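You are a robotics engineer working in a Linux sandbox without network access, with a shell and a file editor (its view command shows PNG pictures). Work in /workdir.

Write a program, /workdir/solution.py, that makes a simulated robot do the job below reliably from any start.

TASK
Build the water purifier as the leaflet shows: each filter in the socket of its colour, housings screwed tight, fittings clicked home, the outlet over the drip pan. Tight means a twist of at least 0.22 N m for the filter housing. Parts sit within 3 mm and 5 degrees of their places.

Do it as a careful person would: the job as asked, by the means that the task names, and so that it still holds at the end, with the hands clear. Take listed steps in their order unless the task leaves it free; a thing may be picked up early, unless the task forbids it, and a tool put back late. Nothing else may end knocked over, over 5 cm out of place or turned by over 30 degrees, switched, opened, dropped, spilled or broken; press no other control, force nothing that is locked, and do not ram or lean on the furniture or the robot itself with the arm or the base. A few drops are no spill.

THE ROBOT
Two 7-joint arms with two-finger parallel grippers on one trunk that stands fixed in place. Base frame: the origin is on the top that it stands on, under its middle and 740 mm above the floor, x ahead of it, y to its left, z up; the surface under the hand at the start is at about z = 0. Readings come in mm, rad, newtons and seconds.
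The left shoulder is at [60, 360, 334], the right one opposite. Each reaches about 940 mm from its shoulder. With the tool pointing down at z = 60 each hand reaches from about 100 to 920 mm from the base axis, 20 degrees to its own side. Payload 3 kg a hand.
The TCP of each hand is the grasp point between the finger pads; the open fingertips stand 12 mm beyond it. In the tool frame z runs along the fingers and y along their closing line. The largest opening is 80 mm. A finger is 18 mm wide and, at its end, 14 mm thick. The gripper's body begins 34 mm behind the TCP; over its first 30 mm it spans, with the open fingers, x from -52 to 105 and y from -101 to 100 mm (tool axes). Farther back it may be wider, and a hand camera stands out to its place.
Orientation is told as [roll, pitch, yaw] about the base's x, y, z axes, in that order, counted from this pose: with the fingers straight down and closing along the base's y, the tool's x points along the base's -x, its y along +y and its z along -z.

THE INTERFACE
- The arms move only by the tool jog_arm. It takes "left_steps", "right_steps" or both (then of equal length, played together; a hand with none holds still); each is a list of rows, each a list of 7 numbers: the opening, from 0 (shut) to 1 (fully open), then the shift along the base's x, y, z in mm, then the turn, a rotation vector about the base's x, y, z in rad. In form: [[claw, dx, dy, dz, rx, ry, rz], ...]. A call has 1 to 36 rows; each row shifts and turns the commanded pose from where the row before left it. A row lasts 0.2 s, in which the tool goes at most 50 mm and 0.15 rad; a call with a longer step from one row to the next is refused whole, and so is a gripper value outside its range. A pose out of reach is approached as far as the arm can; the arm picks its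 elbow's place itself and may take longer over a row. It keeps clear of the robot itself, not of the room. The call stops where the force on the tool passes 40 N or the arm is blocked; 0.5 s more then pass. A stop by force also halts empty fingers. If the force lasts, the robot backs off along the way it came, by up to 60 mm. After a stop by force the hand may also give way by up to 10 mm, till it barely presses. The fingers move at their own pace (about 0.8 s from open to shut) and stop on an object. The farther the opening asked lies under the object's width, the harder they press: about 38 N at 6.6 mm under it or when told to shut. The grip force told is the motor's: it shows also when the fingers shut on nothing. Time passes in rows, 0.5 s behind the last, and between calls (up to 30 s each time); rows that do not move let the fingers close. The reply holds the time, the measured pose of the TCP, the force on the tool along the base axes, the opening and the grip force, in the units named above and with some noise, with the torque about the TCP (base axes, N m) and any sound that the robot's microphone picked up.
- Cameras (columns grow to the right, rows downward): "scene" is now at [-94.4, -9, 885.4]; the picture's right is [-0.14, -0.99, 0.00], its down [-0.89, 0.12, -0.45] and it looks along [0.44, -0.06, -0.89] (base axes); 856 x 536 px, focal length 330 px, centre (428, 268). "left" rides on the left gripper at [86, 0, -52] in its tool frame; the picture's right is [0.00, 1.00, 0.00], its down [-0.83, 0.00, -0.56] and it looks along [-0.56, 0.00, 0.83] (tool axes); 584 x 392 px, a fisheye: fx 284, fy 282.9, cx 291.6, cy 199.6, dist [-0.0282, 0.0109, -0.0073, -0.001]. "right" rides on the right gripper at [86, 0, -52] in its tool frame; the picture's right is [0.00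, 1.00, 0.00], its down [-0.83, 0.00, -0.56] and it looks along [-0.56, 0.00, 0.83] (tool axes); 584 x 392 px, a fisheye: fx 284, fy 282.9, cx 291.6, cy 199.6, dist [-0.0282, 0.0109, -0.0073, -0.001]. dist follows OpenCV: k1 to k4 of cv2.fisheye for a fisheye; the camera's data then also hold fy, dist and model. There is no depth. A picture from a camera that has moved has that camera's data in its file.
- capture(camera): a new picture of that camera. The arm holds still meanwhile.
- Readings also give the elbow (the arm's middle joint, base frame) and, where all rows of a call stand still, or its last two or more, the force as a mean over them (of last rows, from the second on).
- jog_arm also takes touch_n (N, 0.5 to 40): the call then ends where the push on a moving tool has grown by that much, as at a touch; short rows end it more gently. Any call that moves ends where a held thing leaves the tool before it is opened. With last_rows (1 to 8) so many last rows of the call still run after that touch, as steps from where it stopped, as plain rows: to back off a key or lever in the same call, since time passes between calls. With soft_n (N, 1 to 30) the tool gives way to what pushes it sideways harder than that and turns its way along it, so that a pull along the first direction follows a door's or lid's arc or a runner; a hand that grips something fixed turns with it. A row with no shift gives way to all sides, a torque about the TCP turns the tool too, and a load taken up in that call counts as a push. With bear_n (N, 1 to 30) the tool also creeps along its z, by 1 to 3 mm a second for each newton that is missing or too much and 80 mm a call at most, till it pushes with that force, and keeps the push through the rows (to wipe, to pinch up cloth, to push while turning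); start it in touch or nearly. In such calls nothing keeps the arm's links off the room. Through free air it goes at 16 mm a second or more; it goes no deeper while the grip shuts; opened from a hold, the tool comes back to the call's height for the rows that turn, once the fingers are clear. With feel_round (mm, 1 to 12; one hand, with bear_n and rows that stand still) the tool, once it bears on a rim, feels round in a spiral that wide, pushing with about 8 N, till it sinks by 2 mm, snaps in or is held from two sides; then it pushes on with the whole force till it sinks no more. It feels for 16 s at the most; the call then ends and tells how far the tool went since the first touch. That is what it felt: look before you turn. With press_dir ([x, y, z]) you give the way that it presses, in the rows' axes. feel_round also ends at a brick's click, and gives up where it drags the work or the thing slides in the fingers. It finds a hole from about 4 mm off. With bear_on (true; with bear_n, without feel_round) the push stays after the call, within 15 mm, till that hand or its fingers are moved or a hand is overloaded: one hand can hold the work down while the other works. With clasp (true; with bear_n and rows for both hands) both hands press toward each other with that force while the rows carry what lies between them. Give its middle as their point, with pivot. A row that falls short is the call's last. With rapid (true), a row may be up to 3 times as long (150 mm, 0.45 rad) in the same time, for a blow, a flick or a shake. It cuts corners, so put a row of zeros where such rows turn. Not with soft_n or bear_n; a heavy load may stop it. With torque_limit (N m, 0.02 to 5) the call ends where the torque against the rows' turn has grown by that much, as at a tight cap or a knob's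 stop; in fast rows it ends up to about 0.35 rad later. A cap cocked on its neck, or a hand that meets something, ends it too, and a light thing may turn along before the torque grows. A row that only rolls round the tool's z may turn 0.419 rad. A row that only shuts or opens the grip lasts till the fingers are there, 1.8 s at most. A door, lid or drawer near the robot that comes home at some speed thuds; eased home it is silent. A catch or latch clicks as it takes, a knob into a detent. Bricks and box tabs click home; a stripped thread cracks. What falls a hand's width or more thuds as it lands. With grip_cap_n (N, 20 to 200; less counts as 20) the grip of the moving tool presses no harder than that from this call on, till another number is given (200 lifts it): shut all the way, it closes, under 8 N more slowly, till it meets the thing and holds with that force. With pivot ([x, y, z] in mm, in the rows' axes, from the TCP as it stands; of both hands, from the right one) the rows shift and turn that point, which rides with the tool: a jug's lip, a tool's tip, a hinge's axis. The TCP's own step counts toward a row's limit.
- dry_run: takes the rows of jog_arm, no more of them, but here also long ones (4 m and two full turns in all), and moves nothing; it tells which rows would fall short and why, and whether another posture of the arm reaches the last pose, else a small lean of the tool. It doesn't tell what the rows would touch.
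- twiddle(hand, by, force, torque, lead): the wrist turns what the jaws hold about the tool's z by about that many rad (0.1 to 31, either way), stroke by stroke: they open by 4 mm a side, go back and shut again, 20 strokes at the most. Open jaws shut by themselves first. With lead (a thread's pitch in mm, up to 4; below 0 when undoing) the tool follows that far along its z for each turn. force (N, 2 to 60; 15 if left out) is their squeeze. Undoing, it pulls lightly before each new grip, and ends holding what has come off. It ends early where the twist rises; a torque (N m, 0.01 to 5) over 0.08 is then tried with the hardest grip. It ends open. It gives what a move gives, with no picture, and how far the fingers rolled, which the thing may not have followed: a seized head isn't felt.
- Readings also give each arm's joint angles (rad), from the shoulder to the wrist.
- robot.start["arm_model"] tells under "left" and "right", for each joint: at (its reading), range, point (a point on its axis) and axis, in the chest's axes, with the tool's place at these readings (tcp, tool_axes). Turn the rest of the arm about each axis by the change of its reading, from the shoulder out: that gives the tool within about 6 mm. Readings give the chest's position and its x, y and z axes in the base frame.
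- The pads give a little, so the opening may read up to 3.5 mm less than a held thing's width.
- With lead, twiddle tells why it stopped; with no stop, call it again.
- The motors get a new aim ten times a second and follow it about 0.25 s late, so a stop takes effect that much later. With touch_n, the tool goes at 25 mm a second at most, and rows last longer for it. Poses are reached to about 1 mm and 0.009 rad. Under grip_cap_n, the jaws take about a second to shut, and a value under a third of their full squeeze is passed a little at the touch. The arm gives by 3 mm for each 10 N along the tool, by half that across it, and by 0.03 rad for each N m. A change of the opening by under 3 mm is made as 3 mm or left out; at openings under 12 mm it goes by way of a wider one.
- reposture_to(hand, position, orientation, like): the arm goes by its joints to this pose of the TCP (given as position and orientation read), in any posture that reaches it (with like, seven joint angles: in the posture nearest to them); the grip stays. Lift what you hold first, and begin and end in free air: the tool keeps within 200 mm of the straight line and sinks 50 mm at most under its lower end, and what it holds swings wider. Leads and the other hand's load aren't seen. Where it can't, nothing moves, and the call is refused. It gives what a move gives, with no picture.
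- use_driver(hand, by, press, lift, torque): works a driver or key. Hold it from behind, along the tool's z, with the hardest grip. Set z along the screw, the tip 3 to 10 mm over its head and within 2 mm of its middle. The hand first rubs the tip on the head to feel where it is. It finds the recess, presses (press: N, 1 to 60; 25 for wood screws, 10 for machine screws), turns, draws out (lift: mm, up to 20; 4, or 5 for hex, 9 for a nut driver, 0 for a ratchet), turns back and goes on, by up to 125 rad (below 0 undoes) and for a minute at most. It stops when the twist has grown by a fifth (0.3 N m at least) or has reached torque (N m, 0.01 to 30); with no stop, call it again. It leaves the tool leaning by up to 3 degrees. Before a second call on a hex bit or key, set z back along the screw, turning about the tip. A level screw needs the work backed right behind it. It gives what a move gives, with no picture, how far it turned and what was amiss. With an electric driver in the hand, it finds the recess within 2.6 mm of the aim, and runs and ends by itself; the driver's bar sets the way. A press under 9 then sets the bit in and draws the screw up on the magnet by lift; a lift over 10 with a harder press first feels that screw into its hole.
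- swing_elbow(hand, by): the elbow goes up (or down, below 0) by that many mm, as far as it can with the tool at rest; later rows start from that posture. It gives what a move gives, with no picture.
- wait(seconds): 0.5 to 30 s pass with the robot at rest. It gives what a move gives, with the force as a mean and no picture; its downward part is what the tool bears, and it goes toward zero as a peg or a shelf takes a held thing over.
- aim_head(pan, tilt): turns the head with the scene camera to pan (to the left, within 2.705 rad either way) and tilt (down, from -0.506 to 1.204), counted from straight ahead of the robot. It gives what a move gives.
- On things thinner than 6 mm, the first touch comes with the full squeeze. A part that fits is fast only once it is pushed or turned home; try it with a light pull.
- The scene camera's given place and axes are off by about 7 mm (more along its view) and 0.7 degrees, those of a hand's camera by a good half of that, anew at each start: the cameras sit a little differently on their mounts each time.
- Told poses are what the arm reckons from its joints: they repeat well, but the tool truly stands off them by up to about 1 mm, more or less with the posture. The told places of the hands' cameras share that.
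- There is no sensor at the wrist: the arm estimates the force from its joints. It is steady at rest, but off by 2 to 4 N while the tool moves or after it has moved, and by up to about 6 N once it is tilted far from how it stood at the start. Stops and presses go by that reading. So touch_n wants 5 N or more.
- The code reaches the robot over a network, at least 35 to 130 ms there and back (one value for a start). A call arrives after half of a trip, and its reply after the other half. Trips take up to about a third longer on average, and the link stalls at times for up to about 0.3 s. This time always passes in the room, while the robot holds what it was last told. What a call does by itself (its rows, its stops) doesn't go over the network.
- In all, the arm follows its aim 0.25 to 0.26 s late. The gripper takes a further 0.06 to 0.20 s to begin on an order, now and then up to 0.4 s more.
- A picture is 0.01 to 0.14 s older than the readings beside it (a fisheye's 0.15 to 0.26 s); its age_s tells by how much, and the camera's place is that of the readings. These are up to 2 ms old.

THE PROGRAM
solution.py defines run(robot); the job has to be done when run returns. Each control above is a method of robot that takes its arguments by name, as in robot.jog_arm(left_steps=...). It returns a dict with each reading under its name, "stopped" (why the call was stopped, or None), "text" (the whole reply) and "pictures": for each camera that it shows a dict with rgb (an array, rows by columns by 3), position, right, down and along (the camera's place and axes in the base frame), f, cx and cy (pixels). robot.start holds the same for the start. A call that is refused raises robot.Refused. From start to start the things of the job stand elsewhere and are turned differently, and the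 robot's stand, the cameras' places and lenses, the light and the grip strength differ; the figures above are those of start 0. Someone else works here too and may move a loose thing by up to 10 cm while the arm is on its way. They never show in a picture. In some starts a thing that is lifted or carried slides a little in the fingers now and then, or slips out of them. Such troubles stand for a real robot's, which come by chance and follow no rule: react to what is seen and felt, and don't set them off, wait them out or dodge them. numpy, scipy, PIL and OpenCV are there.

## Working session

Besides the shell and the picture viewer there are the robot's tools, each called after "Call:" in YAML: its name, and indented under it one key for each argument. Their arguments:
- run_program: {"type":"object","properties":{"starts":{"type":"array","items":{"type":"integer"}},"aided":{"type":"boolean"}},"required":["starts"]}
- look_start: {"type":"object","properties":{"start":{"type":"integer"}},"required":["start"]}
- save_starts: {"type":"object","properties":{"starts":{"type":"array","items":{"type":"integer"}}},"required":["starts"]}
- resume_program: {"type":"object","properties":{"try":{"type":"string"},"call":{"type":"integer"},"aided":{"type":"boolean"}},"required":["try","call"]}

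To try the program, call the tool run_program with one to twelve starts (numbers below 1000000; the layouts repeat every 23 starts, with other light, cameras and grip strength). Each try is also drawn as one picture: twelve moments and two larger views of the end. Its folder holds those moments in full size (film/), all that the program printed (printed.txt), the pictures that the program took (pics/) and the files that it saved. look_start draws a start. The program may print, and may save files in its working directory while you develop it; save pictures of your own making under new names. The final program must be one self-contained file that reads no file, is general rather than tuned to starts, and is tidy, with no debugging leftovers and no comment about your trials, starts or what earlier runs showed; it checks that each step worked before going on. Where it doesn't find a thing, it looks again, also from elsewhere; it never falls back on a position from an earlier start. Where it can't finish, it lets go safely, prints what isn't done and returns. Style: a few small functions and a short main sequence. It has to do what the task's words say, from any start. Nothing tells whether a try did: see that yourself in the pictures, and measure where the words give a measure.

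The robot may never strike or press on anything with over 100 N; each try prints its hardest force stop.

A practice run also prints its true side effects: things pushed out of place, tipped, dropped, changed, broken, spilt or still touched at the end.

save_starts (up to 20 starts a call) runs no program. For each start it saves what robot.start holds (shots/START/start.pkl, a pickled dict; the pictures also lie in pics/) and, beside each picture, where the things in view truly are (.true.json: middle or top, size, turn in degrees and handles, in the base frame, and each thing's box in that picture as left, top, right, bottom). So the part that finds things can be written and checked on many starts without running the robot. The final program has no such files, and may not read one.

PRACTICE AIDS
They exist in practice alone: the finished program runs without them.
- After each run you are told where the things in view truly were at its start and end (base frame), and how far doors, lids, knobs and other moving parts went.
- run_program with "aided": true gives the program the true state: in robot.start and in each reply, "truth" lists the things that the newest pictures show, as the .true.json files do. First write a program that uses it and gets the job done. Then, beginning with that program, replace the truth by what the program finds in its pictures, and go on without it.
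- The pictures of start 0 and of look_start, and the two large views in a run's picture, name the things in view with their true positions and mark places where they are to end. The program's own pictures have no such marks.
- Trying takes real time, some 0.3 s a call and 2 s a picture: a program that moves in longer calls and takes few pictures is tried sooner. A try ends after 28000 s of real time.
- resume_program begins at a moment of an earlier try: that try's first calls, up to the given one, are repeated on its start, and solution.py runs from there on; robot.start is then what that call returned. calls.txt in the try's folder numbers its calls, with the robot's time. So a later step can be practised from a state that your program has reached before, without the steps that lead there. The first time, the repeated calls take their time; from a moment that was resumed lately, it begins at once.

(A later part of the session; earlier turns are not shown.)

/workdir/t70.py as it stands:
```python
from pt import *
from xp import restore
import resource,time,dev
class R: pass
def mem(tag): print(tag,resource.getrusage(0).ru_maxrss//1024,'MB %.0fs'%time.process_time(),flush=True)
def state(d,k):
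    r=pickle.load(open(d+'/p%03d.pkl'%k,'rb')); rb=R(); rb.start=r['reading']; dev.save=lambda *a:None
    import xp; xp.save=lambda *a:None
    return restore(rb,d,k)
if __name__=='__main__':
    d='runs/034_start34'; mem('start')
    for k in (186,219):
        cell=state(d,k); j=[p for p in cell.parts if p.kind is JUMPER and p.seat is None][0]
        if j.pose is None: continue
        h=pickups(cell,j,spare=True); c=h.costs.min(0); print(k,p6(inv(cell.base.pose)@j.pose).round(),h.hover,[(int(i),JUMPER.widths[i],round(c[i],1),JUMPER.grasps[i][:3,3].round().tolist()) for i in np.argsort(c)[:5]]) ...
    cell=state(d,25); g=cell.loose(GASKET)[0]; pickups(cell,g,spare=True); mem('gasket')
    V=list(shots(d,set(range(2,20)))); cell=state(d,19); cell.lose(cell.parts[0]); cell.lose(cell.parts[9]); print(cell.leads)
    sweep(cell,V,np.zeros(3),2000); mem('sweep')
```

```bash
cd /workdir; cat src/80_choose.py src/85_handle.py; cat src/10_geom.py
```

```text
# ---------------------------------------------------------------- choosing grasps

DETOUR = 9


class Holds:
    """For each arm and grasp, the cheapest of several poses at which to hold a part, with its cost and posture.

    Askew, the wide open hand comes down at an angle to the part, which the fingers then turn into line."""

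    def __init__(self, cell, kind, poses, things, hover=HOVER, play=PLAY, askew=False, spare=False):
        grasps = kind.grasps[:None if spare else kind.usual]
        self.hover, self.openings = hover, np.minimum(80, kind.widths[:len(grasps)] + play)
        poses = poses[:, None] + 0 * grasps
        if askew:
            pivots = frame((poses @ grasps)[..., :3, 3])
            poses = np.concatenate([pivots @ turn(2, angle) @ inv(pivots) @ poses for angle in (-.5, -.3, .3, .5)])
        tools = (poses @ grasps).reshape(-1, 4, 4)
        hands = np.tile([hand_balls(opening) for opening in self.openings], (len(poses), 1, 1))
        costs, q = zip(*(rate(arm.side, arm.clutter(things), tools, hands, hover) for arm in cell.arms))
        costs = np.reshape(costs + 2 * (1 + tools[:, 2, 2]) + 3 * askew, (2, len(poses), -1))
        best, each = costs.argmin(1), np.arange(len(grasps))
        self.costs, self.poses = costs.min(1), poses[best, each]
        self.q = np.reshape(q, (2, len(poses), -1, 7))[[[0], [1]], best, each]

    def shun(self, failed):
        """Makes the holds that have failed dearer; returns the lowest cost."""
        for side, grasp in failed:
            self.costs[:, grasp:grasp + 1] += 2
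            self.costs[side, grasp:grasp + 1] += 1.5
        return self.costs.min()


def pickups(cell, part, extra=(), spare=False):
    """The holds for taking a part up from where it rests; in a tight spot, with more poses, a shorter way and less play."""
    kind, things = part.kind, [*cell.things(part), Thing(part.shape, part.pose, 1), *extra]
    finer = turn(2, np.arange(72) * np.pi / 36) if len(kind.alike) > 2 and not spare else kind.alike
    ways, found = [(kind.alike, things, HOVER), (finer, things, 45, 9)], []
    if kind is not JUMPER and not upright(part.pose):
        ways.append((kind.alike, things, 45, 80, True))
    for turns, *way in ways:
        found.append(Holds(cell, kind, part.pose @ turns, *way, spare=spare))
        if found[-1].shun(part.failed) < DETOUR:
            break
    if spare and all(np.isinf(holds.costs).all() for holds in found):
        found = [Holds(cell, kind, part.pose @ finer, [Thing(t.shape, t.pose, t.doubt / 4) for t in things], 45, 6, spare=True)]
        found[0].shun(part.failed)
    return min(found, key=lambda holds: holds.costs.min())


def releases(kind, held, width):
    """Tool poses that stand a held part on the table at the origin, with the angle by which each leaves it from rest."""
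    ups = (kind.rests[:, None] @ kind.alike @ inv(held))[..., 2, :3].reshape(-1, 3)
    rolls, tilts = np.radians([*itertools.product(range(-30, 31, 10), range(-90, 91, 6))]).T
    rolls, tilts = np.r_[rolls, np.arcsin(ups[:, 1].clip(-1, 1))], np.r_[tilts, np.arctan2(ups[:, 0], -ups[:, 2])]
    tools = turn(0, rolls) @ turn(1, tilts) @ DOWN
    lowest = apply(tools @ held, kind.balls[:, :3])[..., 2].min(1)
    tools = frame(-np.c_[apply(tools @ held, kind.middle[None])[:, 0, :2], lowest]) @ tools
    clear = (carry(tools, hand_balls(min(80, width + PLAY))) @ (0, 0, 1, -1)).min(1) > 1.8
    return tools, np.where(clear, np.arccos((tools[:, 2, :3] @ ups.T).max(1).clip(-1, 1)), np.inf)


def towers(cell):
    """The housings as they will stand on the base."""
    return [Thing(HOUSING.shape, cell.base.pose @ seat @ shift(z=8), 2) for seat in SEATS]


def free_spots(cell, part, count=4):
    """Places on the table with much room round them."""
    spots = np.array([*itertools.product(range(220, 561, 20), cell.middle[1] + np.arange(-600, 601, 20), [15.])])
    room = np.min([distance(thing.shape, thing.pose, spots) for thing in cell.things(part) + cell.bounds[1:]]
                  + [norm(spots - lead, axis=1) - 100 for lead in cell.leads], 0)
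    merit = np.where(room > 45, np.minimum(room, 150) - norm(spots[:, :2] - (380, 0), axis=1) / 12, -np.inf)
    found = []
    while len(found) < count and np.isfinite(merit.max()):
        found.append(spots[merit.argmax()] * (1, 1, 0))
        merit[norm(spots - found[-1], axis=1) < 150] = -np.inf
    return found


def stopovers(cell, part):
    """Where a part can be set down for a new grasp: the holds for setting it down and for taking it up again."""
    kind, things, found = part.kind, cell.things(part) + towers(cell), []
    for spot, rest in itertools.product(free_spots(cell, part), kind.rests):
        for yaw in ALL_ROUND[:24 // len(kind.alike) if upright(rest) else 24:3]:
            poses = frame(spot) @ yaw @ centred(kind, rest) @ kind.alike
            if Clutter(things).room(carry(poses[0], kind.balls)).min() > 3.9:
                up = down = Holds(cell, kind, poses, things)
                if upright(rest) and len(kind.leans) > 1:
                    down = Holds(cell, kind, (poses[:, None] @ kind.leans).reshape(-1, 4, 4), things)
                down.costs += 0 if upright(rest) else 1
                found.append((down, up))
    return found


def choose(cell, part, start, home):
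    """Given the holds for a part at its start and at its home: the hold to take, and the holds at its next goal."""
    goals, ways = [home], home.costs[None]
    if np.isfinite(start.costs).any() and (start.costs + home.costs).min() > DETOUR:
        stops = stopovers(cell, part)
        goals += [down for down, _ in stops]
        for _ in range(2):
            ways = np.array([home.costs] + [down.costs + DETOUR + (up.costs + ways.min(0)).min() for down, up in stops])
    total = start.costs + ways
    log('  plan', part.kind.name, 'direct %.1f best %.1f' % (total[0].min(), total.min()))
    if np.isinf(total.min()):
        raise Blocked(f'no way to move the {part.kind.name}', part)
    goal, *hold = np.unravel_index(total.argmin(), total.shape)
    return tuple(hold), goals[goal]


def choose_spot(arm):
    """Where a hand best sets its load aside: the load's pose and the arm's posture."""
    cell, part = arm.cell, arm.load
    tools, leans = releases(part.kind, arm.held, part.kind.widths[arm.hold[1]])
    costs = 12 * leans + 2 * tools[:, 2, 2]
    best, things = np.argsort(costs)[:8], cell.things() + towers(cell)
    tools = (frame(free_spots(cell, part))[:, None, None] @ ALL_ROUND[:, None] @ tools[best]).reshape(-1, 4, 4)
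    more, q = rate(arm.side, arm.clutter(things), tools, hand_balls(min(80, arm.gap + PLAY)))
    costs = np.resize(costs[best], len(more)) + more + 5 * (4 - Clutter(things).room(carry(tools @ arm.held, part.kind.balls)).min(1))
    if np.isinf(costs.min()):
        raise Trouble(f'no place to set down the {part.kind.name}')
    return tools[costs.argmin()] @ arm.held, q[costs.argmin()]


# ---------------------------------------------------------------- handling parts

def hover_over(arm, tool, q, height):
    arm.cell.use(arm, follow(arm.side, q, shift(z=height) @ tool)[0])


def approach(cell, tools, opening, hover, part, extra=lambda q: 0):
    """Brings the hand that is best placed for it over one of these poses at a part; returns the arm and which pose."""
    rated = [rate(arm.side, arm.clutter(cell.things(part)), tools, hand_balls(opening), hover) for arm in cell.arms]
    costs = [cost + extra(q) + np.minimum(cost, 5).mean() + .2 * (arm is not cell.active) for arm, (cost, q) in zip(cell.arms, rated)]
    side, k = np.unravel_index(np.argmin(costs), np.shape(costs))
    if np.isinf(costs[side][k]):
        raise Blocked(f'no hand can reach the {part.kind.name}', part)
    arm = cell.arms[side]
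    arm.grip(opening, grip_cap_n=FIRM)
    hover_over(arm, tools[k], rated[side][1][k], hover)
    return arm, k


def check_neighbours(cell, view, point, *but):
    for part in cell.loose():
        if part in cell.things(*but) and norm(part.middle - point) < 200 and has_left(cell, part, [view]):
            cell.lose(part)
            raise Trouble(f'the {part.kind.name} has been moved')


def sight_part(cell, part, view):
    """Measures a part's pose anew from close by; tells how that differs from the pose that was planned for."""
    before, reverse = part.pose, frame(part.middle) @ HALF_TURN[1] @ frame(-part.middle)
    poses = [before] if upright(before) or astray(part) else [before, reverse @ before]
    guesses = [Thing(part.shape, pose, 0, part.kind) for pose in poses]
    support = [settle(guess, [view], cell.things(part), widths=WIDE) - .08 * k for k, guess in enumerate(guesses)]
    if max(support) > .4:
        part.pose = guesses[np.argmax(support)].pose
    log('  sight', part.kind.name, np.round(support, 2), (part.pose - before)[:3, 3], off(cell, part))
    if max(support) <= (.2 if astray(part) else .4) or norm(part.pose[:3, 3] - before[:3, 3]) > 8:
        cell.lose(part)
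        raise Trouble(f'the {part.kind.name} is not where it was')
    return part.pose @ inv(before)


def take(cell, part, hold, start):
    """Looks at a part from above, grips it and lifts it; returns the arm."""
    arm, kind = cell.arms[hold[0]], part.kind
    grasp, width = kind.grasps[hold[1]], kind.widths[hold[1]]
    log('  take', kind.name, arm.side, 't%.0f' % cell.reading['time'], 'grasp', hold[1], 'w', width, 'lean %.0f' % np.degrees(np.arccos(-(start.poses[hold] @ grasp)[2, 2])), 'hover', start.hover, 'open', start.openings[hold[1]])
    part.failed.append(hold)
    arm.grip(start.openings[hold[1]])
    hover_over(arm, start.poses[hold] @ grasp, start.q[hold], start.hover)
    view = cell.look(arm.side)
    pose = sight_part(cell, part, view) @ start.poses[hold]
    check_neighbours(cell, view, part.middle, part)
    arm.reach(shift(z=min(start.hover, 27 + part.middle[2] * 2 - (pose @ grasp)[2, 3])) @ pose @ grasp)
    if not arm.jog(pose @ grasp, touch_n=8):
        arm.reach(pose @ grasp)
    arm.check_at(pose @ grasp)
    arm.grip(0, grip_cap_n=kind.squeeze)
    log('    gap', arm.gap, arm.read('finger_force'), p6(inv(pose @ grasp) @ arm.tool))
    if not max(width - 4, 1) < arm.gap < width + 4:
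        cell.lose(part)
        raise Trouble(f'the fingers did not close on the {kind.name}')
    arm.load, arm.held, arm.hold = part, inv(arm.tool) @ pose, hold
    if kind is GASKET and hold[1] < kind.usual:
        arm.held = inv(grasp)
    arm.jog(shift(z=start.hover) @ arm.tool, step=25)
    log('    lifted', arm.gap, arm.read('finger_force'))
    part.failed.clear()
    return arm


def watch_load(arm, view):
    """Follows a load that has slid in the fingers; along the line of sight only where the picture is very plain."""
    part, grip = arm.load, arm.tool @ turn(1, np.arctan2(*-EYE[[0, 2], 3]))
    part.pose = arm.tool @ arm.held

    def fitted(spreads, widths=(10, 7, 5, 3, 2, 1.5, 1), aside=0, skew=0):
        guess = Thing(part.shape, grip @ nudge([aside, 0, 0, 0, 0, skew]) @ inv(grip) @ part.pose, 0, part.kind)
        return settle(guess, [view], [], spreads, widths, grip), guess

    support, guess = fitted((4, .3, 4, .02, .1, .05))
    first = support; steady = 0
    if support < .75:
        steady = fitted((1, 1, .03, .001, .001, .001), (3, 2, 1.5, 1))[0]
        spreads = (4, .3, .03, .003, .1 if norm(arm.held[:3, 3]) > 35 else .001, .1)
        fits = [fitted(spreads, aside=aside, skew=skew) for aside in (0, -7, 7) for skew in (0, -.2, .2) if steady < .45]
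        support, guess = max([(max(steady + .12, .45), part)] + fits, key=lambda pair: pair[0])
    foot = (inv(grip) @ (guess.pose - part.pose))[:3, 3]
    slid = norm(foot * (1, 1, .4)) > part.kind.blur or norm(rotvec(guess.pose @ inv(part.pose))) > .09
    log('    held %.2f %.2f %.2f' % (first, steady, support), foot, p6(inv(grip) @ guess.pose @ inv(part.pose) @ grip)[3:], 'SLID' * bool(slid), 'fit', off(arm.cell, guess), 'pick', off(arm.cell, part))
    if slid:
        arm.held = inv(arm.tool) @ guess.pose


def withdraw(arm):
    """Takes the hand off its work by the way that leaves most room."""
    back, up = -arm.tool[:3, 2], np.array([0, 0, 1.])
    ways = np.array([60 * up, 45 * up + 25 * back, 20 * up + 50 * back, 60 * back])
    paths = frame(ways[:, None] * np.linspace(.1, 1, 10)[:, None]) @ arm.tool
    room = arm.clutter(now=True).room(carry(paths, hand_balls(arm.gap))).min(-1)
    reached = follow(arm.side, np.tile(arm.joints, (len(ways), 1)), paths[:, -1])[1]
    arm.jog(paths[np.argmax(np.minimum(room, 1.5).sum(1) + 5 * reached + ways[:, 2] / 200), -1], step=15)


def let_go(arm, pose):
    """Opens the fingers, leaving the load at a pose, and withdraws."""
    part, arm.load, part.pose = arm.load, None, pose
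    arm.grip(min(80, part.kind.widths[arm.hold[1]] + PLAY))
    withdraw(arm)


def lower(arm, goal, step=3):
    """Lowers the load toward a pose till it touches, and a little farther if it does not."""
    arm.jog(shift(z=-6) @ goal @ inv(arm.held), step=step, touch_n=6)


def set_down(arm, goal, q):
    """Sets the load down on the table and looks where it has come to rest."""
    cell, part = arm.cell, arm.load
    hover_over(arm, goal @ inv(arm.held), q, HOVER)
    arm.reach(shift(z=25) @ goal @ inv(arm.held))
    view = cell.look(arm.side)
    watch_load(arm, view)
    check_neighbours(cell, view, goal[:3, 3])
    arm.go(shift(z=15) @ goal @ inv(arm.held), touch_n=8)
    lower(arm, goal)
    say(arm, 'down', goal)
    rested, level = as_rested(part.kind, goal)
    let_go(arm, rested if level else goal)
    if level:
        sight_part(cell, part, cell.look(arm.side))
    else:
        refind(cell, part)


def shelve(cell, part):
    """Takes a part to a free spot by any grasp, and turns it toward one of its usual ways to rest."""
    kind, start = part.kind, pickups(cell, part, spare=True)
    costs = start.costs + [12 * releases(kind, inv(grasp), width)[1].min() + (k >= kind.usual) if np.isfinite(start.costs[:, k]).any()
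                           else 0 for k, (width, grasp) in enumerate(zip(kind.widths, kind.grasps))]
    log('  shelve', kind.name, 'pick %.1f all %.1f' % (start.costs.min(), costs.min()))
    if np.isinf(costs.min()) or len(part.failed) > 2:
        raise Blocked(f'no way to move the {kind.name}', part)
    arm = take(cell, part, np.unravel_index(costs.argmin(), costs.shape), start)
    set_down(arm, *choose_spot(arm))


def ways_out(cell, part):
    """Level shifts that bring a part into the open, and a cost for each."""
    ways, things = 45 * ALL_ROUND[:, :3, 0], cell.things(part)
    paths = carry(frame(ways[:, None] * [[.3], [.6], [1]] + (0, 0, 3)) @ part.pose, part.kind.balls * (1, 1, 1, 0))
    hindered = -Clutter([Thing(thing.shape, thing.pose, 1) for thing in things]).room(paths).clip(None, 0).min(-1).sum(-1)
    room = np.min([distance(thing.shape, thing.pose, part.middle + ways + (0, 0, 35)) for thing in things], 0)
    brink = (np.abs(part.middle + ways - cell.middle)[:, :2] - TABLE / 2 + 150).max(1).clip(0)
    costs = .4 * hindered + (brink - room) / 6
    return ways[np.argsort(costs)[:8]], np.sort(costs)[:8]


def drag(cell, part):
    """Draws a part that no grasp gets at into the open, with closed fingertips pressed on its top."""
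    points, hand = apply(part.pose, part.kind.points), hand_balls(0)
    tops = np.random.default_rng().choice(points[points[:, 2] > points[:, 2].max() - 3], 12)
    tools = (frame(tops)[:, None, None] @ ALL_ROUND[:, None] @ low_grasps(0, 0, (0, -15, 15, -30, 30, 50))).reshape(-1, 4, 4)
    ways, costs = ways_out(cell, part)
    clutter = cell.active.clutter(cell.things(part))
    room = np.array([[clutter.room(carry(frame(way * k) @ tools, hand)).min(1) for k in (.3, .6, 1)] for way in ways])
    costs = np.where(room.min(1) > .5, costs[:, None], np.inf)
    extra = costs.min(0) + norm(tools[:, :2, 3] - part.middle[:2], axis=1) / 10 + 2 * tools[:, 2, 2]
    arm, k = approach(cell, tools, 0, 60, part, lambda q: extra)
    way = ways[costs[:, k].argmin()]
    log('  drag', part.kind.name, part.middle.round(), way.round(), 'lean %.0f' % np.degrees(np.arccos(-tools[k, 2, 2])), 't%.0f' % cell.reading['time'])
    arm.reach(shift(z=15) @ tools[k])
    arm.jog(shift(z=-8) @ tools[k], step=2, touch_n=5)
    say(arm, 'touch')
    arm.press(6)
    arm.jog(frame(way) @ arm.tool, step=2.5, touch_n=12)
    say(arm, 'dragged')
    withdraw(arm)
    part.failed.clear()
    refind(cell, part)
# ---------------------------------------------------------------- frames

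def rot(axis, angle):
    """Rotation matrices about x, y or z (0, 1, 2), for one angle or an array of them."""
    angle = np.asarray(angle, float)
    R = np.zeros(angle.shape + (3, 3))
    j, k = (axis + 1) % 3, (axis + 2) % 3
    R[..., axis, axis] = 1
    R[..., j, j] = R[..., k, k] = np.cos(angle)
    R[..., k, j], R[..., j, k] = np.sin(angle), -np.sin(angle)
    return R


def frame(p=(0, 0, 0), R=np.eye(3)):
    p, R = np.asarray(p, float), np.asarray(R, float)
    T = np.zeros(np.broadcast_shapes(p.shape[:-1], R.shape[:-2]) + (4, 4))
    T[..., :3, :3], T[..., :3, 3], T[..., 3, 3] = R, p, 1
    return T


def shift(x=0., y=0., z=0.):
    return frame((x, y, z))


def turn(axis, angle):
    return frame(R=rot(axis, angle))


def nudge(v):
    """The frame of a shift and a rotation vector, six numbers."""
    return frame(v[:3], cv2.Rodrigues(np.array(v[3:6], float))[0])


def rotvec(R):
    return Rotation.from_matrix(R[..., :3, :3]).as_rotvec()


def apply(T, points):
    return points @ np.swapaxes(T[..., :3, :3], -1, -2) + T[..., None, :3, 3]


def unit(v):
    return v / (norm(v, axis=-1, keepdims=True) + 1e-12)


# ---------------------------------------------------------------- shapes

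class Solid:
    """A box or a turned body: its distance field, and samples of its edges.

    An edge sample is a row of point, tangent, the normals of the two faces, and a flag for a sharp crease."""

    def __init__(self, colour, at, half, bore, edges, profile=None):
        self.colour, self.at, self.half, self.bore, self.profile = colour, at, np.array(half, float), bore, profile
        self.inverse = inv(at)
        self.edges = np.hstack([apply(at, edges[:, :3])]
                               + [edges[:, k:k + 3] @ at[:3, :3].T for k in (3, 6, 9)] + [edges[:, 12:]])

    def distance(self, points):
        p = apply(self.inverse, points)
        d = np.abs(p) - self.half
        if self.profile is not None:
            r = np.hypot(p[..., 0], p[..., 1])
            outer = r - np.interp(p[..., 2], self.profile[:, 1], self.profile[:, 0])
            d = np.stack([np.maximum(outer, self.bore - r) if self.bore else outer, d[..., 2]], -1)
        return norm(np.maximum(d, 0), axis=-1) + np.minimum(d.max(-1), 0)


def line_samples(a, b, n1, n2, sharp, step):
    count = max(1, round(norm(b - a) / step))
    points = a + np.outer((np.arange(count) + .5) / count, b - a)
    return np.hstack([points, np.tile([*unit(b - a), *n1, *n2, sharp], (count, 1))])


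def box(colour, low, high, at=np.eye(4), step=2.):
    half, axes, edges = np.subtract(high, low) / 2, np.eye(3), []
    for i, s, t in itertools.product(range(3), (-1, 1), (-1, 1)):
        n1, n2 = s * axes[i - 1], t * axes[i - 2]
        middle, along = (n1 + n2) * half, axes[i] * half
        edges.append(line_samples(middle - along, middle + along, n1, n2, 1, step))
    return Solid(colour, at @ frame(np.add(low, high) / 2), half, 0, np.vstack(edges))


def lathe(colour, profile, at=np.eye(4), bore=0., step=2.):
    """A body turned about z from its outline: (radius, z) pairs from bottom to top."""
    profile = np.array(profile, float)
    middle = (profile[0, 1] + profile[-1, 1]) / 2
    profile[:, 1] -= middle
    loop = np.array([(r, 0, z) for r, z in [(bore, profile[0, 1]), *profile, (bore, profile[-1, 1])]])
    normals = np.cross([0, 1, 0], unit(np.roll(loop, -1, 0) - loop))
    facets = max(24, 2 * round(np.pi * profile[:, 0].max() / step))
    half_facet, edges = rot(2, np.pi / facets), []
    for i, (corner, n, before) in enumerate(zip(loop, normals, np.roll(normals, 1, 0))):
        if corner[0] > 0:
            edges.append([[*corner, 0, 1, 0, *before, *n, before @ n < .5]])
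            if 0 < i < len(profile) and abs(n[2]) < .9:
                edges.append(line_samples(corner, loop[i + 1], half_facet @ n, n @ half_facet, 0, step))
    edges = np.vstack(edges)
    round_about = [np.hstack([(edges[:, :12].reshape(-1, 4, 3) @ R.T).reshape(-1, 12), edges[:, 12:]])
                   for R in rot(2, np.arange(facets) * 2 * np.pi / facets)]
    radius = profile[:, 0].max()
    half = (radius, radius, profile[-1, 1])
    return Solid(colour, at @ shift(z=middle), half, bore, np.vstack(round_about), profile)


def rod(colour, a, b, radius):
    along = np.subtract(b, a)
    R = Rotation.align_vectors([along], [[0, 0, 1]])[0].as_matrix()
    return lathe(colour, [(radius, 0), (radius, norm(along))], frame(a, R))


def distance(shape, pose, points):
    """From the points to the nearest solid of a shape (a list of solids) that stands at pose."""
    local = apply(inv(pose), points)
    return np.min([solid.distance(local) for solid in shape], axis=0)
```

```bash
cd /workdir; cat t80.py; cat lg.sh; cat ed.py; ls runs | tail -20; df -h . | tail -1
```

```text
from t70 import *
d='runs/036_start69'
V=list(shots(d,set(range(2,20)))); cell=state(d,20)
for v in V: v.camera.mount=cell.cameras[v.name].mount
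t=np.array([143,-585,4.])
for v in V:
    ring=t+26.2*ALL_ROUND[:,:3,0]+(0,0,2); u=v.project(ring)[None]
    if sample(v.open,u,cv2.INTER_NEAREST).mean()>.5:
        rgb=sample(cv2.GaussianBlur(v.rgb,(0,0),.6),u)[0]; out=sample(v.rgb,v.project(t+36*ALL_ROUND[:,:3,0])[None])[0]
        print(v.k,round(norm(v.pose[:3,3]-t)),rgb.mean(0).round(),likeness(rgb).mean(0)[[0,1,2]].round(2),'out',out.mean(0).round(),likeness(out).mean(0)[[0,1,2]].round(2))
for p in cell.parts: p.pose=None
chart=Chart(V,cell.things(),cell.middle[:2]-TABLE/2+20,cell.middle[:2]+TABLE/2-20)
print('in cells',norm(chart.points[0].reshape(-1,3)[chart.cells][:,:2]-t[:2],axis=1).min())
for s,p in candidates(chart,GASKET,GASKET.rests[0],16): print(round(s,2),p[:2,3].round(),end='; ')
g=Thing(GASKET.shape,shift(*t[:2]),0,GASKET); print(settle(g,nearest_views(V,t,3),[],widths=(3,2,2,1.5,1,1)))
#!/bin/bash
# compact log view
grep -v "^refused\|  plan " $1/log.txt | sed -E 's/  +/ /g; s/\[ /[/g; s/ \]/]/g; s/stopped in row [0-9]+ \([a-z]+ hand\): the force on the tool changed.*/TOUCH/; s/ M \[[^]]*\]//; s/ None \[\]//; s/([0-9]\.[0-9])[0-9]/\1/g' | cut -c1-${2:-170}
def sub(f,a,b):
    f='/workdir/src/'+f; s=open(f).read(); assert s.count(a)==1,(f,a,s.count(a)); open(f,'w').write(s.replace(a,b))
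def between(f,a,b,new):
    f='/workdir/src/'+f; s=open(f).read(); i=s.index(a); j=s.index(b,i) if b else len(s); open(f,'w').write(s[:i]+new+s[j:])
032_start27
033_start27
034_start29
034_start34
034_start43
034_start45
034_start47
034_start49
035_start29
035_start34
035_start45
035_start47
035_start54
035_start59
036_start69
036_start71
036_start76
036_start79
036_start81
036_start83
/dev/vda        252G  9.1G   73G  12% /
```

```bash
cd /workdir; ./lg.sh runs/036_start81 200 | awk '/STEP membrane/,/STEP jumper 1/' | head -150; cat t70.py
```

```text
STEP membrane filter t415
 take membrane filter left t415 grasp 2 w 34 lean 20 hover 90 open 49
 sight membrane filter [0.7] [-0.0 0.1 0.0] err [0.5 0.3 0.1]
 gap 34.3 39.2 [0.5 0.3 -0.0 0.0 -0.0 -0.0]
 lifted 34.3 38.5
 held 0.8 0.0 0.8 [-0. 0.7 -0.7] [-0.1 0.4 0.0] fit err [0.7 0.3 0.2] pick err [0.7 -0.3 -0.3]
 whole 0.8 n40 z243 [-0.1 0.2] true [-0.2 -0.4] -0.5
 close 0.7 [-0.2 0.3 0.1]
 touch t435 [0.6 -0.4 0.3 -0.1 -0.1 0.1] F [1.5 0.1 1.2] gap 34.3 TOUCH
 bear t436 [0.6 -0.5 0.3 -0.1 -0.1 0.1] F [0.8 -1.4 9.] gap 34.3
 push t438 [0.7 -0.4 0.3 -0.0 -0.1 0.0] F [-2.6 -0.7 17.9] gap 34.3
 push t440 [0.7 -0.4 0.3 -0.0 -0.1 0.0] F [-3.7 -0.4 21.] gap 34.3
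 base 0.8 [-0.2 -0. 0.0] true [-0.2 -0.4] -0.5
 sits 0.6 [0.1 0.3 0.6 -0.4 -0.2 0.]
 truth gasket [-0.3 0.9 4.1] yaw -175.0 tilt 0 [40.0, 48.0]
 truth membrane filter [-0.4 -0.0 48.1] yaw 59.0 tilt 0 [40.0, 136.0]
STEP mineral filter t444
 take mineral filter left t444 grasp 0 w 34 lean 0 hover 90 open 49
 sight mineral filter [0.8] [0.4 -0.9 0.0] err [-0. -0.6 0.1]
 gap 34.3 38.9 [0.0 -0.3 0.4 0.0 0.1 0.3]
 lifted 34.3 39.0
 held 0.8 0.0 0.8 [-0.1 0.5 -0.1] [-0.1 0.2 0.2] fit err [0.3 -0.3 0.2] pick err [-0. -0.4 -0.1]
 whole 0.8 n51 z215 [0.0 0.5] true [-0.2 -0.4] -0.5
 close 0.6 [0.0 0.3 0.0]
 touch t464 [0.5 -0.1 0.2 -0.0 -0.0 -0.1] F [0.9 -0.6 1.] gap 34.3 TOUCH
 bear t465 [0.7 -0.0 0.2 -0.0 -0.1 -0.1] F [-1.4 -1.6 7.7] gap 34.3
 push t467 [0.7 0.0 0.2 -0.0 -0.1 -0.1] F [-3.9 0.3 15.7] gap 34.3
 push t469 [0.9 0.0 0.2 -0.0 -0.0 -0.1] F [-5.1 3.7 21.4] gap 34.3
 base 0.8 [-0.2 -0.2 0.0] true [-0.2 -0.4] -0.5
 sits 0.8 [-0.2 0.2 1.1 -0.0 0.2 -0.]
 truth gasket [-0.3 0.0 4.1] yaw 157.0 tilt 0 [40.0, 48.0]
 truth mineral filter [-0.3 0.0 48.1] yaw 84.0 tilt 0 [40.0, 136.0]
STEP housing 1 t473
 take housing left t473 grasp 11 w 57 lean 29 hover 90 open 72
 sight housing [0.7 0.4] [0.3 -0.1 0.1] err [-0.2 0.4 -1.]
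 gap 57.2 38.4 [0.0 -0.0 0.0 0.1 0.1 0.0]
 lifted 57.2 39.1
 held 0.4 0.5 0.6 [0. 0. 0.] [-0. 0. -0.] fit err [-0.7 0.1 0.7] pick err [-0.7 0.1 0.7]
 whole 0.7 n27 z346 [-0.7 -0.0] true [-0.2 -0.4] -0.5
 close 0.5 [-1.3 0.4 0.]
 touch t502 [0.5 -0.2 0.1 -0.0 0.0 0.1] F [2.6 0.4 1.7] gap 57.2 TOUCH
 bear t504 [0.5 -0.2 0.1 -0.0 0.0 0.1] F [3.7 0.4 7.2] gap 57.2
 rolled 10.0 t554 [-0.6 0.1 -5.4]
 * twiddle t583 the twist at the wrist rose to the torque asked for []
 rolled 15.6 t583 [-0.3 0.9 -8.9]
 base 0.8 [-0.7 -0.4 0.0] true [-0.2 0.6] 0.5
 sits 0.6 [-2.1 0.4 1.4 0.4 1.0 0.]
 truth sediment filter [-0.6 -0.3 40.0] yaw 66.0 tilt 0 [40.0, 136.0]
 truth gasket [0.4 -0.4 -3.9] yaw -83.0 tilt 0 [40.0, 48.0]
 truth filter housing [-0.6 -0.3 50.0] yaw 177.0 tilt 0 [48.0, 149.0]
STEP housing 2 t585
 take housing left t585 grasp 12 w 57 lean 20 hover 90 open 72
 sight housing [0.7 0.4] [2.5 -2.5 0.0] err [0.9 0. -1.1]
 gap 56.7 39.7 [-0.4 -0.0 0.1 -0.0 0.1 -0.0]
 lifted 56.7 39.0
 held 0.4 0.2 0.5 [2.5 5.3 -0.2] [-0.1 -0.9 -11.4] SLID fit err [1.1 2.1 -0.9] pick err [0.7 -1.5 -1.8]
 whole 0.5 n19 z340 [-0.9 1.0] true [-0.2 0.6] 0.5
 close 0.5 [-0.7 1. 0.]
 touch t616 [0.0 0.4 23.5 0. -0.3 0.1] F [1.1 2.3 -2.6] gap 56.4 TOUCH
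 bear t617 [0.8 0.0 22. -0.3 -1.0 0.2] F [0.5 5.3 7.] gap 56.4
 touch t620 [0.2 0.2 23.4 0.2 -0.2 0.3] F [1.2 3.1 -2.3] gap 56.4 TOUCH
 bear t622 [1.4 -0.2 22.0 -0.2 -1.2 0.1] F [0.5 5.6 7.2] gap 56.4
 touch t624 [0.6 0.9 23.5 -0.0 -0.5 0.1] F [1.5 3.9 -1.3] gap 56.4 TOUCH
 bear t626 [1.3 0.3 21.9 -0.3 -1.3 0.0] F [0.7 6.1 7.8] gap 56.4
 touch t628 [-0.3 0.7 23.5 0. 0.1 0.0] F [1.3 2.7 -4.1] gap 56.4 TOUCH
 bear t630 [1.4 0.0 21.5 -0.6 -1.1 -0.1] F [-0.1 5.8 8.4] gap 56.4
 touch t632 [1.0 -0.3 24.0 -0.0 -0.6 -0.] F [1.8 2.9 -1.3] gap 56.4 TOUCH
 bear t634 [1.1 -0.6 22.7 -0.5 -1.0 -0.1] F [0.4 3.7 9.2] gap 56.4
 touch t636 [0.5 -0.4 24.0 0.1 -0.0 -0.0] F [1.3 2.7 -3.3] gap 56.4 TOUCH
 bear t638 [1.7 -0.8 21.8 -0.4 -1.2 -0.1] F [-0.6 4.5 9.] gap 56.4
 touch t641 [-0.4 -0.1 23.9 -0.2 -0.1 0.4] F [1.2 3.8 -1.6] gap 56.4 TOUCH
 bear t642 [0.9 -0.1 22.9 -0.3 -0.8 0.0] F [1.2 7.2 7.] gap 56.4
 touch t645 [0.0 1.0 22.6 0.3 0.1 0.0] F [1.7 2.9 -4.3] gap 56.4 TOUCH
 bear t646 [1.5 1.2 19.8 -0.0 -1.1 0.3] F [2. 4.9 6.2] gap 56.4
 touch t649 [0.0 0.4 23.7 0.1 -0.6 0.0] F [1.2 3. 0.4] gap 56.4 TOUCH
 bear t651 [0.7 0.3 22.9 -0.3 -0.8 0.2] F [2.2 4.9 6.4] gap 56.4
 touch t654 [0.2 1.6 22.1 0.1 -0.3 0.2] F [1.6 1.6 -4.3] gap 56.4 TOUCH
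 bear t655 [1.8 0.8 20.1 -0.0 -1.4 0.5] F [2.5 4. 6.7] gap 56.4
 touch t658 [0.1 0.0 22.1 -0.4 -0.2 0.2] F [1.1 2. -3.1] gap 56.4 TOUCH
 bear t659 [2.2 0.4 20.0 -0.6 -1.1 0.1] F [3.9 4.4 6.6] gap 56.4
 touch t662 [0.4 0.4 22.3 0.2 0.0 -0.1] F [1.8 2.5 -3.5] gap 56.4 TOUCH
 bear t663 [0.2 0.6 9.0 0.2 0.0 -0.2] F [1. 1.8 -3.2] gap 56.4
 touch t666 [0.2 0.2 5.0 0.1 0.2 0.1] F [2.3 3. -0.8] gap 56.4 TOUCH
 bear t668 [0.3 0.2 5.0 0.2 0.2 0.0] F [0.8 3. 6.5] gap 56.4
 touch t671 [0.7 -0.1 5.1 -0.1 -0.2 0.0] F [1.9 2.9 -2.7] gap 56.4 TOUCH
 bear t672 [0.6 0.0 5.0 0.1 -0.1 -0.0] F [-0.1 2.4 8.] gap 56.4
 touch t675 [0.2 -0.5 5.1 -0.1 -0.0 0.1] F [1. 3.2 -3.2] gap 56.4 TOUCH
 bear t676 [0.2 -0.5 5.1 -0.0 -0.0 0.1] F [-0.6 1.2 8.3] gap 56.4
!! the housing does not go into its seat t676
 held 0.6 0.6 0.8 [0. 0. 0.] [-0. -0. 0.] fit err [2.1 0.9 -1.2] pick err [2.1 0.9 -1.2]
 down t688 [-0.6 0.2 -0.6 -0.2 -0.4 0.2] F [1.6 -0.4 0.5] gap 56.4 TOUCH
 sight housing [0.7 0.4] [-8.8 -4.7 0.0] err [-0.6 0.2 -1.]
!! the housing is not where it was t692
 refind base 0.8 [-0.3 -0.3 0.0 0. 0.0 0.0]
 true [0.2 0.3] 0.5
 place [394. 280. 0.] t716
 guesses [('housing', 0.0, 0.2), ('housing', 0.0, 0.2), ('housing', 0.1, 0.1), ('housing', 0.1, 0.1)]
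 place [554. -223. 0.] t741
 guesses [('housing', 0.7, 0.9), ('housing', 0.6, 0.9), ('housing', 0.3, 0.9), ('housing', 0.4, 0.3)]
 found housing [555. -222. 28.] tilt 89 [0.7 0.9] err [-0.4 0.6 -1.]
STEP housing 2 t784
 take housing left t784 grasp 11 w 57 lean 29 hover 90 open 72
 sight housing [0.7 0.4] [-0.5 -0.5 0.0] err [-0.5 0.3 -0.9]
 gap 56.9 39.3 [-1.0 -0.4 -0.5 -0.1 -0.0 -0.0]
 lifted 56.9 38.8
 held 0.4 0.4 0.6 [0. 0. 0.] [-0. 0. 0.] fit err [-0.3 -0.1 0.4] pick err [-0.3 -0.1 0.4]
 whole 0.8 n30 z345 [-0.5 -0.2] true [0.2 0.3] 0.5
 close 0.5 [-1.7 -0.2 -0.0]
 touch t815 [0.7 0.5 0.7 -0.1 0.0 -0.1] F [6.8 0.5 -1.8] gap 56.7 TOUCH
 bear t817 [0.7 0.5 0.7 -0.1 0.0 0.] F [5. 3.9 7.3] gap 56.7
 rolled 10.0 t873 [-0.0 -0.2 -6.7]
 * twiddle t911 the twist at the wrist rose to the torque asked for []
 rolled 16.0 t911 [-0.7 0.3 -9.4]
 base 0.8 [1.0 -0.1 -0.2] true [0.2 -0.7] 0.5
 sits 0.5 [2.3 0.9 1.0 0.7 -0.9 -0.]
 truth carbon filter [0.8 -0.8 40.0] yaw 78.0 tilt 1 [40.0, 137.0]
 truth gasket [0.8 0.1 -3.9] yaw 98.0 tilt 0 [40.0, 48.0]
 truth filter housing [-0.1 0.1 50.0] yaw 167.0 tilt 0 [48.0, 149.0]
STEP housing 3 t914
 take housing left t914 grasp 6 w 57 lean 29 hover 90 open 72
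 sight housing [0.7 0.4] [0.9 1.7 0.1] err [-0.1 0.8 -1.]
 gap 57.2 39.0 [0.1 0.0 0.1 -0.0 0.1 -0.0]
 lifted 57.2 38.7
 held 0.5 0.4 0.5 [0. 0. 0.] [0. 0. -0.] fit err [-0.6 0.6 0.3] pick err [-0.6 0.6 0.3]
 whole 0.4 n5 z190 [-3.8 -1.5] true [0.2 -0.7] 0.5
 close 0.2 [-0.0 -2.7 -0.]
 touch t946 [0.6 -0.2 78.5 -0.1 -0.0 0.0] F [4.3 0.5 -0.3] gap 57.2 TOUCH
 bear t948 [0.1 0.2 77.7 0.2 -0.3 0.1] F [3.2 -0.5 7.] gap 57.2
 touch t951 [-0.6 -0.8 78.4 -0.2 0.0 0.1] F [3.4 0.6 -0.3] gap 57.2 TOUCH
 bear t952 [-0.4 -0.4 78.0 -0.1 -0.3 0.1] F [3.8 0.6 8.9] gap 57.2
 touch t960 [-0.1 0.4 5.3 -0.1 0.1 0.1] F [3.1 -0.8 0.9] gap 57.2 TOUCH
 bear t961 [-0.1 0.4 5.3 -0.1 0.1 0.2] F [1.4 -0.6 8.2] gap 57.2
 touch t964 [0.0 0.5 0.7 -0.1 -0.3 0.1] F [2.9 -0.8 1.3] gap 57.2 TOUCH
 bear t966 [-0.3 0.5 0.7 -0.1 -0.1 -0.3] F [1.8 -0.7 8.1] gap 57.2
 rolled 10.0 t1025 [1.0 0.6 -5.3]
 * twiddle t1063 the twist at the wrist rose to the torque asked for []
 rolled 15.7 t1063 [0.6 1.5 -9.7]
 base 0.7 [0.3 0.6 0.1] true [0.2 -0.7] 0.5
 sits 0.6 [2.5 1.1 2.2 0.3 -1.0 -0.]
 truth gasket [0.0 1.2 -3.8] yaw -175.0 tilt 0 [40.0, 48.0]
 truth membrane filter [0.8 -1.7 42.1] yaw 58.0 tilt 3 [41.0, 139.0]
 truth filter housing [-0.0 0.2 50.1] yaw 176.0 tilt 0 [48.0, 149.0]
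STEP housing 4 t1066
 take housing left t1066 grasp 17 w 53 lean 15 hover 90 open 68
 sight housing [0.7 0.5] [-0.4 0.2 0.0] err [0.1 0.9 -1.1]
 gap 55.1 39.0 [-0.0 -0.3 0.0 -0.0 -0.0 -0.1]
 lifted 55.1 38.4
 held 0.7 0.0 0.7 [-0.5 0.4 -2.7] [-0.1 -0.9 -0.1] fit err [0.5 0.3 1.4] pick err [-0.4 0.8 -0.7]
 whole 0.3 n6 z288 [1.2 0.0] true [0.2 -0.7] 0.5
 close 0.0 [0. -0. 0.]
from pt import *
from xp import restore
import resource,time,dev
class R: pass
def mem(tag): print(tag,resource.getrusage(0).ru_maxrss//1024,'MB %.0fs'%time.process_time(),flush=True)
def state(d,k):
    r=pickle.load(open(d+'/p%03d.pkl'%k,'rb')); rb=R(); rb.start=r['reading']; dev.save=lambda *a:None
    import xp; xp.save=lambda *a:None
    return restore(rb,d,k)
if __name__=='__main__':
    d='runs/034_start34'; mem('start')
    for k in (186,219):
        cell=state(d,k); j=[p for p in cell.parts if p.kind is JUMPER and p.seat is None][0]
        if j.pose is None: continue
        h=pickups(cell,j,spare=True); c=h.costs.min(0); print(k,p6(inv(cell.base.pose)@j.pose).round(),h.hover,[(int(i),JUMPER.widths[i],round(c[i],1),JUMPER.grasps[i][:3,3].round().tolist()) for i in np.argsort(c)[:5]]); mem('jumper')
    cell=state(d,25); g=cell.loose(GASKET)[0]; pickups(cell,g,spare=True); mem('gasket')
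    V=list(shots(d,set(range(2,20)))); cell=state(d,19); cell.lose(cell.parts[0]); cell.lose(cell.parts[9]); print(cell.leads)
    sweep(cell,V,np.zeros(3),2000); mem('sweep')
```

```bash
cd /workdir; cat > t81.py <<'E'
import re,glob,sys
for f in sorted(glob.glob('runs/0[23]*/log.txt')):
    kind=None; seq=[]; held=''
    for l in open(f):
        if l.startswith('STEP') or l.startswith('!!'):
            if kind and kind.startswith(sys.argv[1]) and seq and max(seq)>float(sys.argv[2]): print(f[5:-8],kind,held,seq,l.strip()[:50] if l.startswith('!!') else '', tr)
            if l.startswith('STEP'): kind=l[5:].strip()
            seq=[]; tr=''
        m=re.match(r'\s+bear t\d+ \[\s*(\S+)\s+(\S+)\s+(\S+)',l)
        if m: seq.append(round(float(m[3])))
        if l.strip().startswith('held'): held=' '.join(l.split()[1:4])+(' SLID' if 'SLID' in l else '')
        if 'truth' in l and 'filter' in l and 'housing' not in l: tr=' '.join(l.split()[3:])
E
python3 t81.py housing 4; grep -h "truth.*filter \[" runs/0[23]*/log.txt | grep -v "tilt 0" | sed -E 's/ +/ /g'; grep -h "truth.*filter \[" runs/0[23]*/log.txt | wc -l
```

```text
023_start0 housing 1 t350 support 0.47 [-0.04 [5]  [-1.28 0.04 41.99] yaw -42.0 tilt 2 [41.0, 139.0]
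023_start0 housing 4 t736 support 0.41 [ [10] !! the housing does not go into its seat t794 
023_start0 housing 4 t837 support 0.47 [ [10] !! the housing does not go into its seat t882 
023_start0 housing 4 t926 support 0.58 [ [10]  [ 0.72 -1.98 39.8 ] yaw 87.0 tilt 0 [40.0, 136.0]
023_start5 housing 4 t774 support 0.33 [ [11] !! the housing does not go into its seat t832 
023_start5 housing 4 t870 support 0.49 [ [9] !! the housing does not go into its seat t919 
023_start5 housing 4 t964 support 0.45 [ [9] !! the housing does not go into its seat t1011 
023_start5 housing 4 t1054 support 0.56 [ [11]  [ 1.52 -1.86 39.76] yaw -77.0 tilt 0 [40.0, 136.0]
025_start34 housing 1 t564 0.60 [-3.49 -0.44 [6, 6, 6] !! the right hand did not get to its place t607 
025_start5 housing 2 t678 0.60 [-5.08 1.26 [6, 6, 2]  [-0.41 -0.67 39.9 ] yaw 139.0 tilt 0 [40.0, 136.0]
029_start27 housing 4 t852 0.44 [-5.06 -2.91 [5, 5, 5, 5, 0]  [ 1.22 -0.67 39.65] yaw 110.0 tilt 0 [40.0, 136.0]
029_start29 housing 1 t481 0.55 [-2.89 -2.34 [6, 6, 1]  [ 1.6 2.7 41.9] yaw -130.0 tilt 4 [40.0, 139.0]
029_start29 housing 4 t1021 0.39 [-0.26 0.36 [6, 5, 5, 5, 5, 5, 5, 5, 0]  [ 1.45 -1.17 39.96] yaw 70.0 tilt 0 [40.0, 136.0]
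029_start43 housing 4 t908 0.21 [-0.26 -1.25 [91, 91, 91, 91, 91, 91, 91, 91, 91] !! the housing does not go into its seat t990 
034_start34 housing 2 t815 0.49 0.43 0.55 [5, 5, 0]  [ 0. -0.54 40.53] yaw -64.0 tilt 0 [40.0, 136.0]
034_start34 housing 3 t962 0.49 0.21 0.57 [5, 5, 5, 4, 5, 7, 7, 7, 6, 6, 2]  [ 0. -0.57 40.35] yaw 4.0 tilt 0 [40.0, 136.0]
034_start34 housing 4 t1146 0.69 0.23 0.59 SLID [5, 5, 4, 4, 4, 0]  [ 0.31 -0.89 40.17] yaw -10.0 tilt 0 [40.0, 136.0]
034_start45 housing 1 t584 0.48 0.46 0.58 [5, 5, 1]  [-1.58 -0.82 40.13] yaw 91.0 tilt 0 [40.0, 136.0]
034_start45 housing 3 t843 0.36 0.34 0.46 [6, 6, 6, 6, 5, 5, 6, 5, 5, 0]  [-0.61 0.91 39.92] yaw 31.0 tilt 0 [40.0, 136.0]
034_start49 housing 1 t1314 0.44 0.61 0.73 [5, 6, 5, 6, 6, 6, 6, 5, 1]  [ 0.67 -1.22 40.26] yaw -142.0 tilt 0 [40.0, 136.0]
035_start29 housing 1 t389 0.60 0.33 0.56 [6, 6, 6, 6, 1]  [ 0.52 -0.43 40.02] yaw -131.0 tilt 0 [40.0, 136.0]
035_start34 housing 1 t582 0.60 0.34 0.61 [7, 6, 6, 2]  [-0.15 -0.56 40.49] yaw 117.0 tilt 0 [40.0, 136.0]
035_start34 housing 3 t860 0.44 0.41 0.53 [6, 5, 1]  [-0.15 -0.52 40.35] yaw 3.0 tilt 0 [40.0, 136.0]
035_start34 housing 4 t1012 0.71 0.31 0.64 SLID [5, 6, 5, 5, 5, 5, 5, 5, 6, 1]  [-0.15 -1.49 40.28] yaw -10.0 tilt 0 [40.0, 136.0]
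035_start45 housing 1 t496 0.49 0.43 0.55 [5, 5, 1]  [-0.1 -0.11 40.27] yaw 92.0 tilt 0 [40.0, 136.0]
035_start45 housing 4 t1145 0.39 0.33 0.45 [88, 88, 88, 88, 88, 88, 88, 88, 88, 88, 88, 88, 88, 88, 88] !! the housing does not go into its seat t1258 
035_start47 housing 1 t465 0.48 0.43 0.55 [5, 5, 5, 5, 5, 1]  [ 0.09 -0.98 40. ] yaw -81.0 tilt 0 [40.0, 136.0]
035_start47 housing 2 t626 0.50 0.46 0.58 [5, 5, 5, 5, 5, 5, 5, 5, 5, 1]  [ 0.13 -0.09 39.96] yaw -45.0 tilt 0 [40.0, 136.0]
035_start54 housing 1 t961 0.45 0.45 0.57 [6, 6, 6, 2]  [-0.2 0.62 40.47] yaw -73.0 tilt 0 [40.0, 136.0]
035_start54 housing 3 t1254 0.48 0.20 0.41 SLID [14, 14, 14, 14, 14, 14, 10, 10, 11, 12, 11, 12, 12, 12, 13] !! the housing does not go into its seat t1346 
035_start59 housing 3 t755 0.50 0.54 0.66 [5, 5, 1]  [ 1.46 -0.04 39.85] yaw -133.0 tilt 0 [40.0, 136.0]
036_start76 housing 2 t715 0.29 0.41 0.53 [5, 1]  [-0.31 1.02 40.19] yaw 62.0 tilt 0 [40.0, 136.0]
036_start79 housing 1 t385 0.62 0.43 0.62 SLID [5, 5, 5, 0]  [-0.67 -0.12 39.95] yaw -14.0 tilt 0 [40.0, 136.0]
036_start81 housing 2 t585 0.49 0.27 0.52 SLID [22, 22, 22, 22, 23, 22, 23, 20, 23, 20, 20, 9, 5, 5, 5] !! the housing does not go into its seat t676 
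036_start81 housing 3 t914 0.53 0.46 0.58 [78, 78, 5, 1]  [ 0.86 -1.79 42.12] yaw 58.0 tilt 3 [41.0, 139.0]
036_start83 housing 1 t435 0.43 0.37 0.49 [7, 7, 7, 7, 7, 7, 7, 7, 7, 2]  [-0.93 -0.22 40.41] yaw 28.0 tilt 0 [40.0, 137.0]
 truth sediment filter [-1.28 1.04 49.99] yaw -43.0 tilt 2 [41.0, 139.0]
 truth membrane filter [ 1.72 0.02 49.86] yaw -134.0 tilt 3 [41.0, 139.0]
 truth sediment filter [-1.28 0.04 41.99] yaw -42.0 tilt 2 [41.0, 139.0]
 truth membrane filter [ 1.72 0.02 41.86] yaw -134.0 tilt 3 [40.0, 139.0]
 truth carbon filter [-1.48 1.17 48.84] yaw 128.0 tilt 2 [40.0, 137.0]
 truth carbon filter [-0.48 1.17 40.84] yaw 128.0 tilt 2 [40.0, 137.0]
 truth sediment filter [ 2.59 3.7 49.9 ] yaw -130.0 tilt 6 [40.0, 140.0]
 truth sediment filter [ 1.6 2.7 41.9] yaw -130.0 tilt 4 [40.0, 139.0]
 truth mineral filter [-0.77 -1.34 40.1 ] yaw -13.0 tilt 1 [40.0, 137.0]
 truth membrane filter [-0.58 0.89 47.92] yaw 31.0 tilt 1 [40.0, 136.0]
 truth mineral filter [ 0.67 0.95 48.31] yaw -141.0 tilt 1 [40.0, 137.0]
 truth carbon filter [-0.48 0.17 47.99] yaw 48.0 tilt 1 [40.0, 137.0]
 truth carbon filter [ 0.52 0.17 39.98] yaw 48.0 tilt 1 [40.0, 137.0]
 truth mineral filter [ 0.27 0.7 39.9 ] yaw 1.0 tilt 1 [40.0, 136.0]
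 truth sediment filter [-0.8 0.48 47.9 ] yaw 130.0 tilt 1 [40.0, 137.0]
 truth sediment filter [-0.8 -0.52 39.9 ] yaw 130.0 tilt 1 [40.0, 137.0]
 truth mineral filter [ 0.14 1.95 48.05] yaw -5.0 tilt 1 [40.0, 137.0]
 truth membrane filter [ 0.4 1.09 48.01] yaw -175.0 tilt 1 [40.0, 137.0]
 truth membrane filter [ 0.01 0.07 39.95] yaw -175.0 tilt 1 [40.0, 137.0]
 truth carbon filter [ 0.82 -0.85 40.06] yaw 78.0 tilt 1 [40.0, 137.0]
 truth membrane filter [ 0.86 -1.79 42.12] yaw 58.0 tilt 3 [41.0, 139.0]
209
```

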